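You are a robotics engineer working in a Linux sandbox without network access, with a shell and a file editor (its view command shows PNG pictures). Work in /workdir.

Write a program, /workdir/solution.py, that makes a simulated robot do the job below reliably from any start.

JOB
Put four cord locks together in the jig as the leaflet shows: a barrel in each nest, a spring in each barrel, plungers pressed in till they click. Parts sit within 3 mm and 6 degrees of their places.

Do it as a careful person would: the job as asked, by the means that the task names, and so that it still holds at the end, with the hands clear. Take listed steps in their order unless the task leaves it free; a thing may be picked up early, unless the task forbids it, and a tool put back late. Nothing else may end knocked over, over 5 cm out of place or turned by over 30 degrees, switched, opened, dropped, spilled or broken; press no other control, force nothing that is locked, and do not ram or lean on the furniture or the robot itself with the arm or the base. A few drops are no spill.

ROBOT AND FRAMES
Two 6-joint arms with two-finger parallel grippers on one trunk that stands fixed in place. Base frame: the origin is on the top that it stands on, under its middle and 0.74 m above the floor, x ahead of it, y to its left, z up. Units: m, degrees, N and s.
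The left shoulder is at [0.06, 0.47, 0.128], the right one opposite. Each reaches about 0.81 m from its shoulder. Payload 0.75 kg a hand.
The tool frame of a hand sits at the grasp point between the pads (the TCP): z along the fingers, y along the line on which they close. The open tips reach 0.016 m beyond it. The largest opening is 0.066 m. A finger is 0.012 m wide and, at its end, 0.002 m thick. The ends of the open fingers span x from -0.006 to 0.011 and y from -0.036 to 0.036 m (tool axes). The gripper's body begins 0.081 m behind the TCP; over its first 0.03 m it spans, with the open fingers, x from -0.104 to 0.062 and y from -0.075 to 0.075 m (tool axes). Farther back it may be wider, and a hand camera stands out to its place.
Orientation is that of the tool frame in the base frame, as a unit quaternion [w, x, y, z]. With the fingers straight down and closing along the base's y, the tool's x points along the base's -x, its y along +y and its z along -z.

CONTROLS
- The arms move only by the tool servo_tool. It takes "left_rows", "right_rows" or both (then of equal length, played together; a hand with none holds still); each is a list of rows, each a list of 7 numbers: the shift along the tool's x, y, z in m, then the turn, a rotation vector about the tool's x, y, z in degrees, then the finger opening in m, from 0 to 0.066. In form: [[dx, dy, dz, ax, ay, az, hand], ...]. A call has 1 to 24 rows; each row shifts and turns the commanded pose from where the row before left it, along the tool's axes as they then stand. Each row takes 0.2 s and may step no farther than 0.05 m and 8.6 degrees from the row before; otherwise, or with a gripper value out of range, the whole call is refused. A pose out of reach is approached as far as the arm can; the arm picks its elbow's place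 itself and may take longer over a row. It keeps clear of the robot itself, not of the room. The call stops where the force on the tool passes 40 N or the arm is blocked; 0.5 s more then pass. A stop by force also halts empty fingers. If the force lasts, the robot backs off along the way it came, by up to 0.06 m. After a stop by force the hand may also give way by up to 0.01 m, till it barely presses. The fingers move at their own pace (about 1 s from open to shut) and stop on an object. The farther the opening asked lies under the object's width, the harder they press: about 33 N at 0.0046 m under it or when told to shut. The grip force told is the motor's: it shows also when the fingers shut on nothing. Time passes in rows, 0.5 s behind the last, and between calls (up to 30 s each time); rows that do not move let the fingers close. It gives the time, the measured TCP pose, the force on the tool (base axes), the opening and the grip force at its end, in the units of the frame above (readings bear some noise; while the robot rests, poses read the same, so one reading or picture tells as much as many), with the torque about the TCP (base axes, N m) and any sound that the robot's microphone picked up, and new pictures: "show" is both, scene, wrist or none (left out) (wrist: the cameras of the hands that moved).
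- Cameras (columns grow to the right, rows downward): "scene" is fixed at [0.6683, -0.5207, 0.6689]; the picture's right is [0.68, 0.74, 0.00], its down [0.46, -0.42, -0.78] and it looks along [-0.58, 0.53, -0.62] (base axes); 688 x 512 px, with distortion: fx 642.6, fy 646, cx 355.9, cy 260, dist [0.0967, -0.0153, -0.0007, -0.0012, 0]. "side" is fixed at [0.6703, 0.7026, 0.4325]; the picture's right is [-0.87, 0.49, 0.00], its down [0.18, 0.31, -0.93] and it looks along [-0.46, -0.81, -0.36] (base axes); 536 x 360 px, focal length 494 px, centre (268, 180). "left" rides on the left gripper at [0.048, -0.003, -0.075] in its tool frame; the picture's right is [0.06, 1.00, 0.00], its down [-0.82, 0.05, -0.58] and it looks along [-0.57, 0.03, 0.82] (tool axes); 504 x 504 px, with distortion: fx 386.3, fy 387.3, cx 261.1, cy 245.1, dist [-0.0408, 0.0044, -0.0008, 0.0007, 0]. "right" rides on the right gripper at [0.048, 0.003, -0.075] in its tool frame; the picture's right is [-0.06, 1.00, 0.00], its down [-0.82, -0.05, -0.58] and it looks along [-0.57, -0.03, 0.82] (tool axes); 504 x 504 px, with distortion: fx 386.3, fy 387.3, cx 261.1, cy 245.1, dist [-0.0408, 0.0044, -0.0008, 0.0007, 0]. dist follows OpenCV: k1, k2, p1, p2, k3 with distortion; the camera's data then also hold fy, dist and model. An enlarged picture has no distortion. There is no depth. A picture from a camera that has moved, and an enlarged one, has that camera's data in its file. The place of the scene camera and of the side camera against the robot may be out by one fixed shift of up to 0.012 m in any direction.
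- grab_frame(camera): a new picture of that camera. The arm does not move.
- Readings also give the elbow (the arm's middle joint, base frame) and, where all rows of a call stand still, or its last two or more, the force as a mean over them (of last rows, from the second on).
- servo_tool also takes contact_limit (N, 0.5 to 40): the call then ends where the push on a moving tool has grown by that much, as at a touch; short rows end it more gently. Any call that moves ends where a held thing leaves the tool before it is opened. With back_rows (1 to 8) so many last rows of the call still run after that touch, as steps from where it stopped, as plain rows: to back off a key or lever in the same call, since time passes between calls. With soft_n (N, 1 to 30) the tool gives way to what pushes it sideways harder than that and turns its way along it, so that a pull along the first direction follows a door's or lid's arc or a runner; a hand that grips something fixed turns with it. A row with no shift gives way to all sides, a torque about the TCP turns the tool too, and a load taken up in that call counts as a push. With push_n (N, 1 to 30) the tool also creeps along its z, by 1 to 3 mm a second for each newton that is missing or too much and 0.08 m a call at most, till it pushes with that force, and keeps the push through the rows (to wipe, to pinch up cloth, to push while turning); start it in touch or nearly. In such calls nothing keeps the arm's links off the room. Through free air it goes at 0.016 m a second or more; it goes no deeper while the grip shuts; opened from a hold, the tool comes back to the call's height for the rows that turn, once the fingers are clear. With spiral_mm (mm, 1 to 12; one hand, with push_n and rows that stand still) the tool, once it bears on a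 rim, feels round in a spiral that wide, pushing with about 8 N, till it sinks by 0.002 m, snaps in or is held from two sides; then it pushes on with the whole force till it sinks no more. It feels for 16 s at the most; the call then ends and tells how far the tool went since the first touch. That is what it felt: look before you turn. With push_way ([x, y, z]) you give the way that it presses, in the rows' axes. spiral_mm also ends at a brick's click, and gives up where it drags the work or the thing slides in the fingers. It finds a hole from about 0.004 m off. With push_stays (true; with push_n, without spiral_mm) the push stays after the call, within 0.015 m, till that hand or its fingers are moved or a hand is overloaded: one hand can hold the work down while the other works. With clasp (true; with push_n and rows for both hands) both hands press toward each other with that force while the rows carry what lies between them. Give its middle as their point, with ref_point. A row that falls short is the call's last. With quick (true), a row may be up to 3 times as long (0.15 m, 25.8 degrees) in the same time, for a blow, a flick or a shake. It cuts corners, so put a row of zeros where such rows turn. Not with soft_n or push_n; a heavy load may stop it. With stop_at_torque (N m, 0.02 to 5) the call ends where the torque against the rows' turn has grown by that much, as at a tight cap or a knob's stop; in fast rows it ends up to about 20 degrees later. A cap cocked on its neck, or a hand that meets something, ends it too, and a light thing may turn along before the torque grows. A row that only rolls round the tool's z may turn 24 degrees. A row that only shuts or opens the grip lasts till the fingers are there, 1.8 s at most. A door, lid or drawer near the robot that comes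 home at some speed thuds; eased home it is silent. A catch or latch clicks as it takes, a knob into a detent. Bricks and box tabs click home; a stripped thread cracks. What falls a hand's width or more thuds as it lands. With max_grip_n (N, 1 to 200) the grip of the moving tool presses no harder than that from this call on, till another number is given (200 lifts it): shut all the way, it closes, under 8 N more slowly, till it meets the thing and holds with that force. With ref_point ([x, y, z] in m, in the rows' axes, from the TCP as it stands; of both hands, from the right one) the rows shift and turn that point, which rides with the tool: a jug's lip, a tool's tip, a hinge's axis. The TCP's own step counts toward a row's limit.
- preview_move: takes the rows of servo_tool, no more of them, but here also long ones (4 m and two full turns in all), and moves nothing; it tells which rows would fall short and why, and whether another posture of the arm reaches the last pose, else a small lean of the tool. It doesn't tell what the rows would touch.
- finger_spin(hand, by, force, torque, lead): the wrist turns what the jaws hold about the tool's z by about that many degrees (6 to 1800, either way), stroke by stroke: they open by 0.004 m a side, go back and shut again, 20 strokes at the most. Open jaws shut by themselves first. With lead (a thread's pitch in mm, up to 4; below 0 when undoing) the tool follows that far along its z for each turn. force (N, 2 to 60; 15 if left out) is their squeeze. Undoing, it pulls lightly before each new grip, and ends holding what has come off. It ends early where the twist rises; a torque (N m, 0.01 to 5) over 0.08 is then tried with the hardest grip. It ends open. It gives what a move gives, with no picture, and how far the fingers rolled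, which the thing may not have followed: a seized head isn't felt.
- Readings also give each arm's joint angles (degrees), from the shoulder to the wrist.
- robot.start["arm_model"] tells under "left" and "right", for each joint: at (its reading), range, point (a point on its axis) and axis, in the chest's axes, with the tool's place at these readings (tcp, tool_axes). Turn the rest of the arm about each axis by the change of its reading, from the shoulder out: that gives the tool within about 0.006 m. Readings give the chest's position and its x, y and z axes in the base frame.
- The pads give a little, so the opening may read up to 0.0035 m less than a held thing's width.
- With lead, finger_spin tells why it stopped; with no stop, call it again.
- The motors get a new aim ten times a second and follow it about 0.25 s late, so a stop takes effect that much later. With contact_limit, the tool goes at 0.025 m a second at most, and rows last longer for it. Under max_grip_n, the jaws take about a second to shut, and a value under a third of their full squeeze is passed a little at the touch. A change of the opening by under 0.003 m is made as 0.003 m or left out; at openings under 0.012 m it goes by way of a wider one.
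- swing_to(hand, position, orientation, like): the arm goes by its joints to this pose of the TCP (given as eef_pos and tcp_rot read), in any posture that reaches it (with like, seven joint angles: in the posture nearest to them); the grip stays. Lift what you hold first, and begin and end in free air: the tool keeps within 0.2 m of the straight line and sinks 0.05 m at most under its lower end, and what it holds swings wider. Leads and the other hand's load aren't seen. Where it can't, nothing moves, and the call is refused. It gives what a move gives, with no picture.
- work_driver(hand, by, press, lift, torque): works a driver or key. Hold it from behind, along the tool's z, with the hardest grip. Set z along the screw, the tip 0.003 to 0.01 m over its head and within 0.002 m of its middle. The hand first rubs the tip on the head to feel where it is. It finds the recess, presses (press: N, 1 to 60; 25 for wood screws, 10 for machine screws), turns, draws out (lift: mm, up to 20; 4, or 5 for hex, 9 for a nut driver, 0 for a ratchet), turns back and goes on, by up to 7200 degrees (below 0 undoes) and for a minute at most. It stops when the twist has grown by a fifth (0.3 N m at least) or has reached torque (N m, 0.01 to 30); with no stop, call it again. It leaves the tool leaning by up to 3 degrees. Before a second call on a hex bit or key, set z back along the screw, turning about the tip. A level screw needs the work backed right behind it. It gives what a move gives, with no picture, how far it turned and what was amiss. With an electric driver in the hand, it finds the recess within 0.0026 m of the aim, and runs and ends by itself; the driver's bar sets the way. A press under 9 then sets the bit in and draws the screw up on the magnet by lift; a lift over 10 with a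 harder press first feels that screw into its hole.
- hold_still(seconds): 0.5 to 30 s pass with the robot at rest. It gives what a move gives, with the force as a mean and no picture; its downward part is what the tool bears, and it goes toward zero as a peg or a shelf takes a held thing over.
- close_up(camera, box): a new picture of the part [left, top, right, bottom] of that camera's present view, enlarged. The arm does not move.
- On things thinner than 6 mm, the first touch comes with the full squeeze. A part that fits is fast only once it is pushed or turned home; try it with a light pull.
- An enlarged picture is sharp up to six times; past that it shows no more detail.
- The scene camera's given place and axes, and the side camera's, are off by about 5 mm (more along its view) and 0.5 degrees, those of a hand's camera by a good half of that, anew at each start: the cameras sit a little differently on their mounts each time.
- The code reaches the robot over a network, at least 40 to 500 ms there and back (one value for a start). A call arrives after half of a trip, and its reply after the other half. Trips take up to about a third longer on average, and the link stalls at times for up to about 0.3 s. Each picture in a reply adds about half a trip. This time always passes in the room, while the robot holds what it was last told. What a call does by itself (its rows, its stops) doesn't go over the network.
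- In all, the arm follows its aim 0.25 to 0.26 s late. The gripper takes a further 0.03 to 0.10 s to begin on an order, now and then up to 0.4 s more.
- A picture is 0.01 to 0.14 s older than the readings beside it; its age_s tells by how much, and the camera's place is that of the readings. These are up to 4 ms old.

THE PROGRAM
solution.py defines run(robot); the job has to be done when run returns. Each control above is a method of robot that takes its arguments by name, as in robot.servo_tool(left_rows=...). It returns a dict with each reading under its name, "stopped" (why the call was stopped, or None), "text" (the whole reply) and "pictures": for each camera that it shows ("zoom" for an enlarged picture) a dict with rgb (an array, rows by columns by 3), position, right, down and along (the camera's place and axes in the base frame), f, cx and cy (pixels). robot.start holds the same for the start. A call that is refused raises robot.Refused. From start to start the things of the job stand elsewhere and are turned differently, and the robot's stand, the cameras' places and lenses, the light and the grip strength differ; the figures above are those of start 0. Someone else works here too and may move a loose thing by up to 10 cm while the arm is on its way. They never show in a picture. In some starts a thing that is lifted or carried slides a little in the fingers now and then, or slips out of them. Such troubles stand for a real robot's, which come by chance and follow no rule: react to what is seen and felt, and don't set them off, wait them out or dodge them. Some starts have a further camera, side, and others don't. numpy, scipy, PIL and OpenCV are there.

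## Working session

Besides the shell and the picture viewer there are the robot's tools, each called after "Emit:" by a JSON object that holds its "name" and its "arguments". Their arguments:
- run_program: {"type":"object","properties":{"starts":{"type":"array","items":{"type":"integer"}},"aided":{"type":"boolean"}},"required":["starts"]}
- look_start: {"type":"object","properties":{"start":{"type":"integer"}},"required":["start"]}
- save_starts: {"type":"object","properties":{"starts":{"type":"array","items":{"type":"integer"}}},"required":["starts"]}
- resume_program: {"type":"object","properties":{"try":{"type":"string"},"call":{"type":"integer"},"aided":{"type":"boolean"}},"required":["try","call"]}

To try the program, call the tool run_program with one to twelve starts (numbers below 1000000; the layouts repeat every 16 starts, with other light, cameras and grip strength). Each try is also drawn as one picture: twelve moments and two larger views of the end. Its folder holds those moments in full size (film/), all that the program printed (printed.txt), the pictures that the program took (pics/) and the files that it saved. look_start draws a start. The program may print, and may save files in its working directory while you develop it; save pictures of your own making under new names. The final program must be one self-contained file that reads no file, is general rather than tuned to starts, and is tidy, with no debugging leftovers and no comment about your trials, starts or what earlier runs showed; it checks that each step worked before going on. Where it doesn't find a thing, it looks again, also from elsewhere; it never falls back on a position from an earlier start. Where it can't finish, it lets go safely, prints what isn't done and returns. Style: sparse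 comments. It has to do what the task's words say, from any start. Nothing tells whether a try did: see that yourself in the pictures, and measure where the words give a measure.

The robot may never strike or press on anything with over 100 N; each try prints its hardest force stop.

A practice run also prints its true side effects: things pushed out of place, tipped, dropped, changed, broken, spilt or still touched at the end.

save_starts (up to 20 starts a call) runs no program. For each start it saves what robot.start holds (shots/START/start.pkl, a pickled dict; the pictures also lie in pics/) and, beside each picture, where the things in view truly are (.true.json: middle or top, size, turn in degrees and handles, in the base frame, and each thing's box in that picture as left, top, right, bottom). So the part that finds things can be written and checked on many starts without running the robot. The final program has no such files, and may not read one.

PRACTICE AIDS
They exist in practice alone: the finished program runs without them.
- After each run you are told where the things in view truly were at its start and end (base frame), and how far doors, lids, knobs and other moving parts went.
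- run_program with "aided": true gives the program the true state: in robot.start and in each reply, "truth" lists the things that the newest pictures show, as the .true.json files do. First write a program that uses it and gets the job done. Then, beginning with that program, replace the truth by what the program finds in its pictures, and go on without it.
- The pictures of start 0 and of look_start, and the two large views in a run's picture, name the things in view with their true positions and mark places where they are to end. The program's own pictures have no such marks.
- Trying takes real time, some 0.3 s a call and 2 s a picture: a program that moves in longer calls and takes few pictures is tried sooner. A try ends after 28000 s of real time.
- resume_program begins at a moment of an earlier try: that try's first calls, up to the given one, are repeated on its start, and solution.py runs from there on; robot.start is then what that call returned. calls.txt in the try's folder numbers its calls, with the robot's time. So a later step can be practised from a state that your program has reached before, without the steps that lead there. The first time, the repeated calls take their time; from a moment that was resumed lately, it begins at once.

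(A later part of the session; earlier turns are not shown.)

View /workdir/tmp/o_64.png

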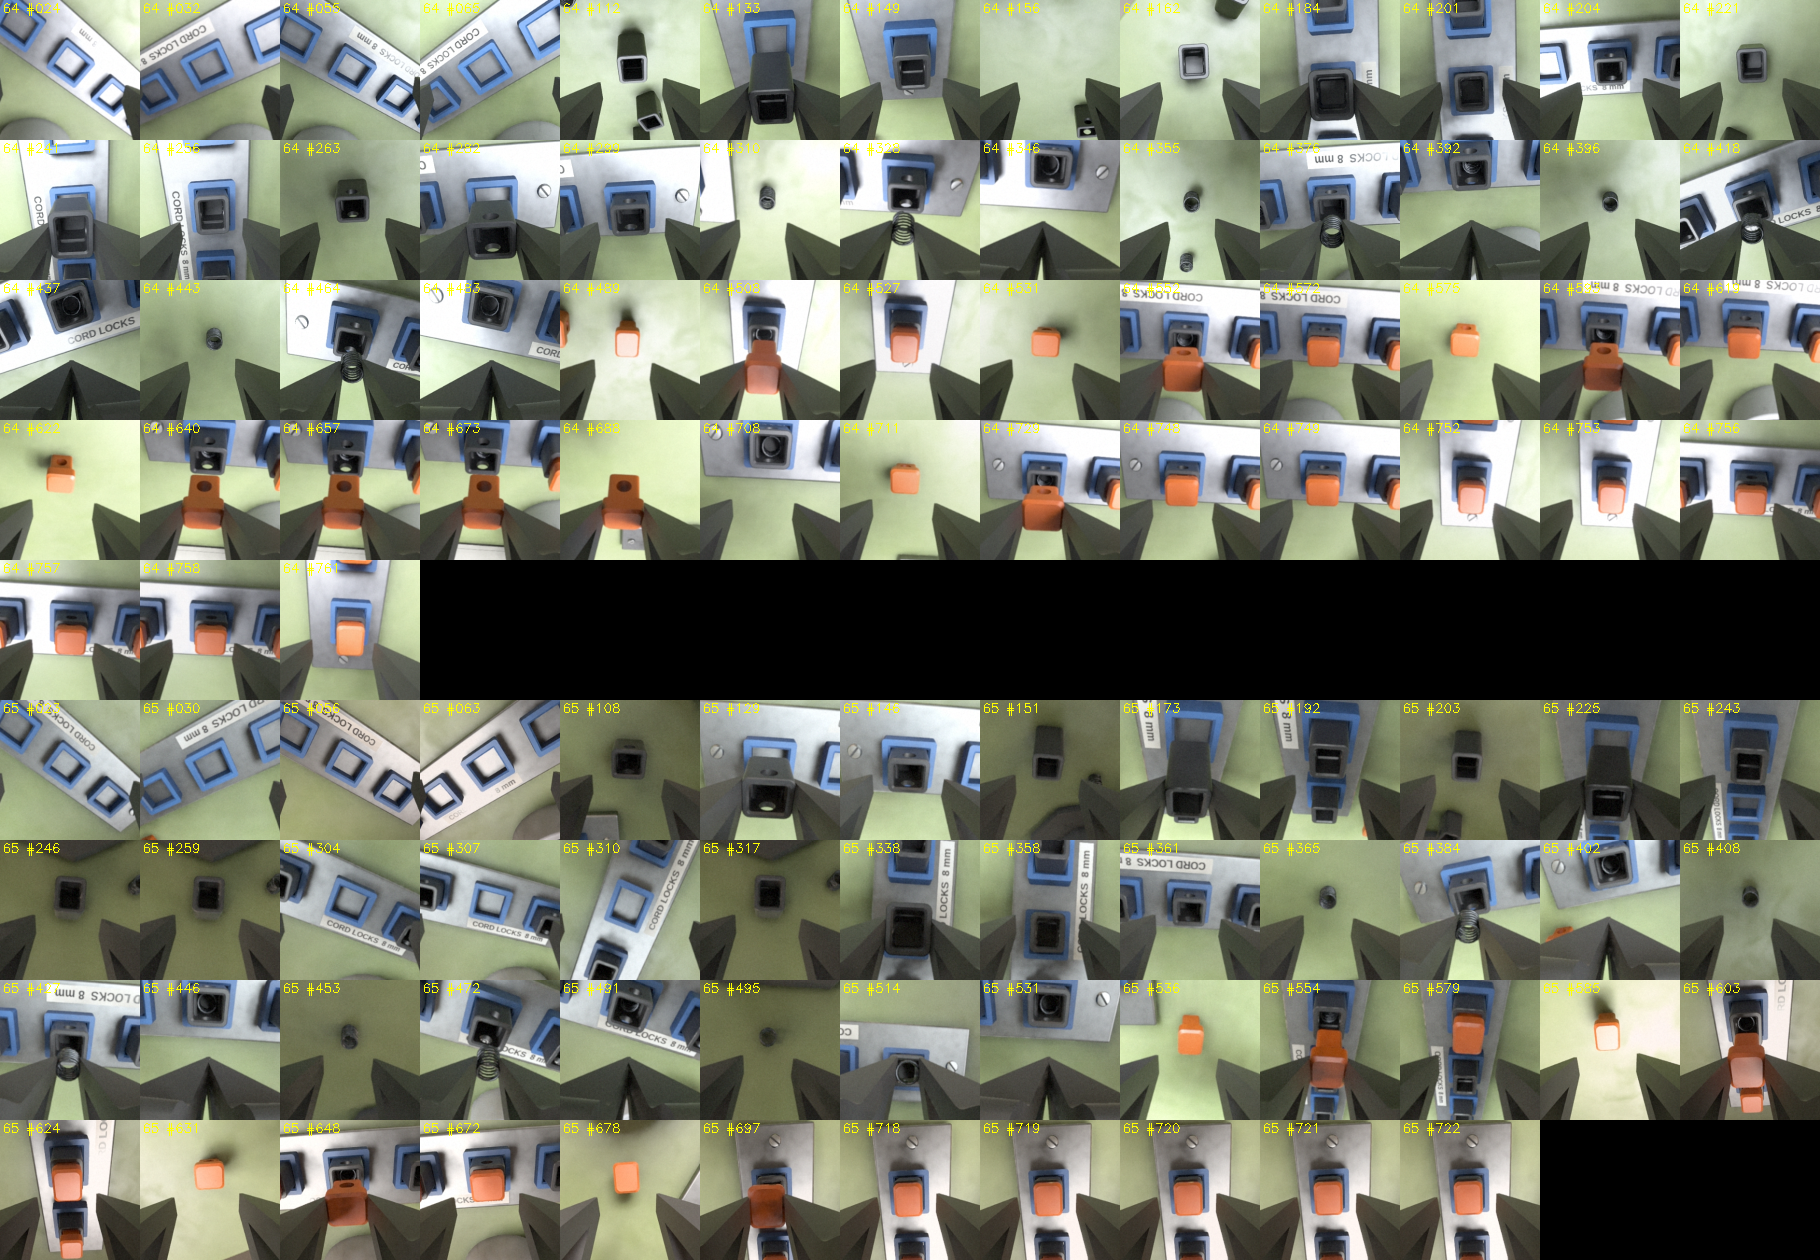

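View /workdir/tmp/o_67.png

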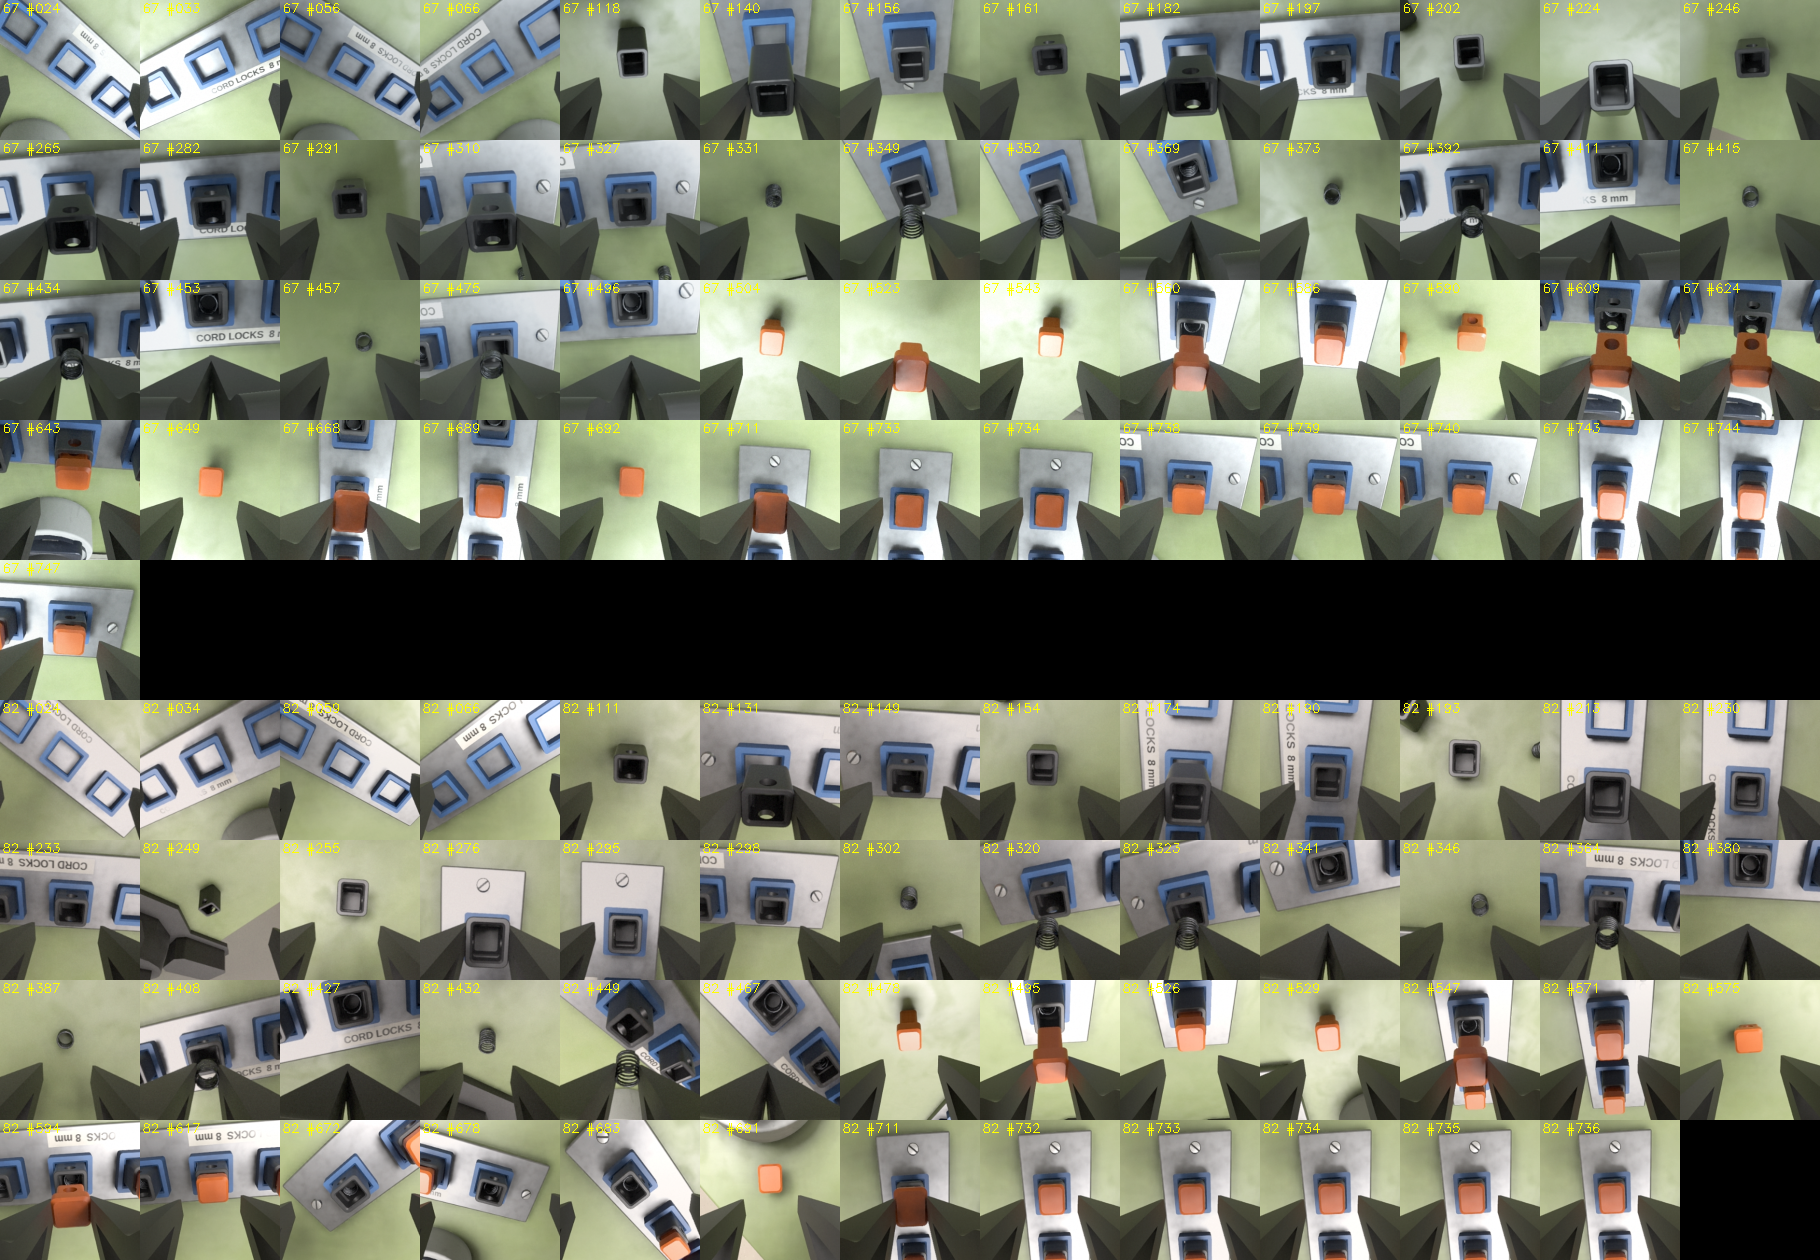

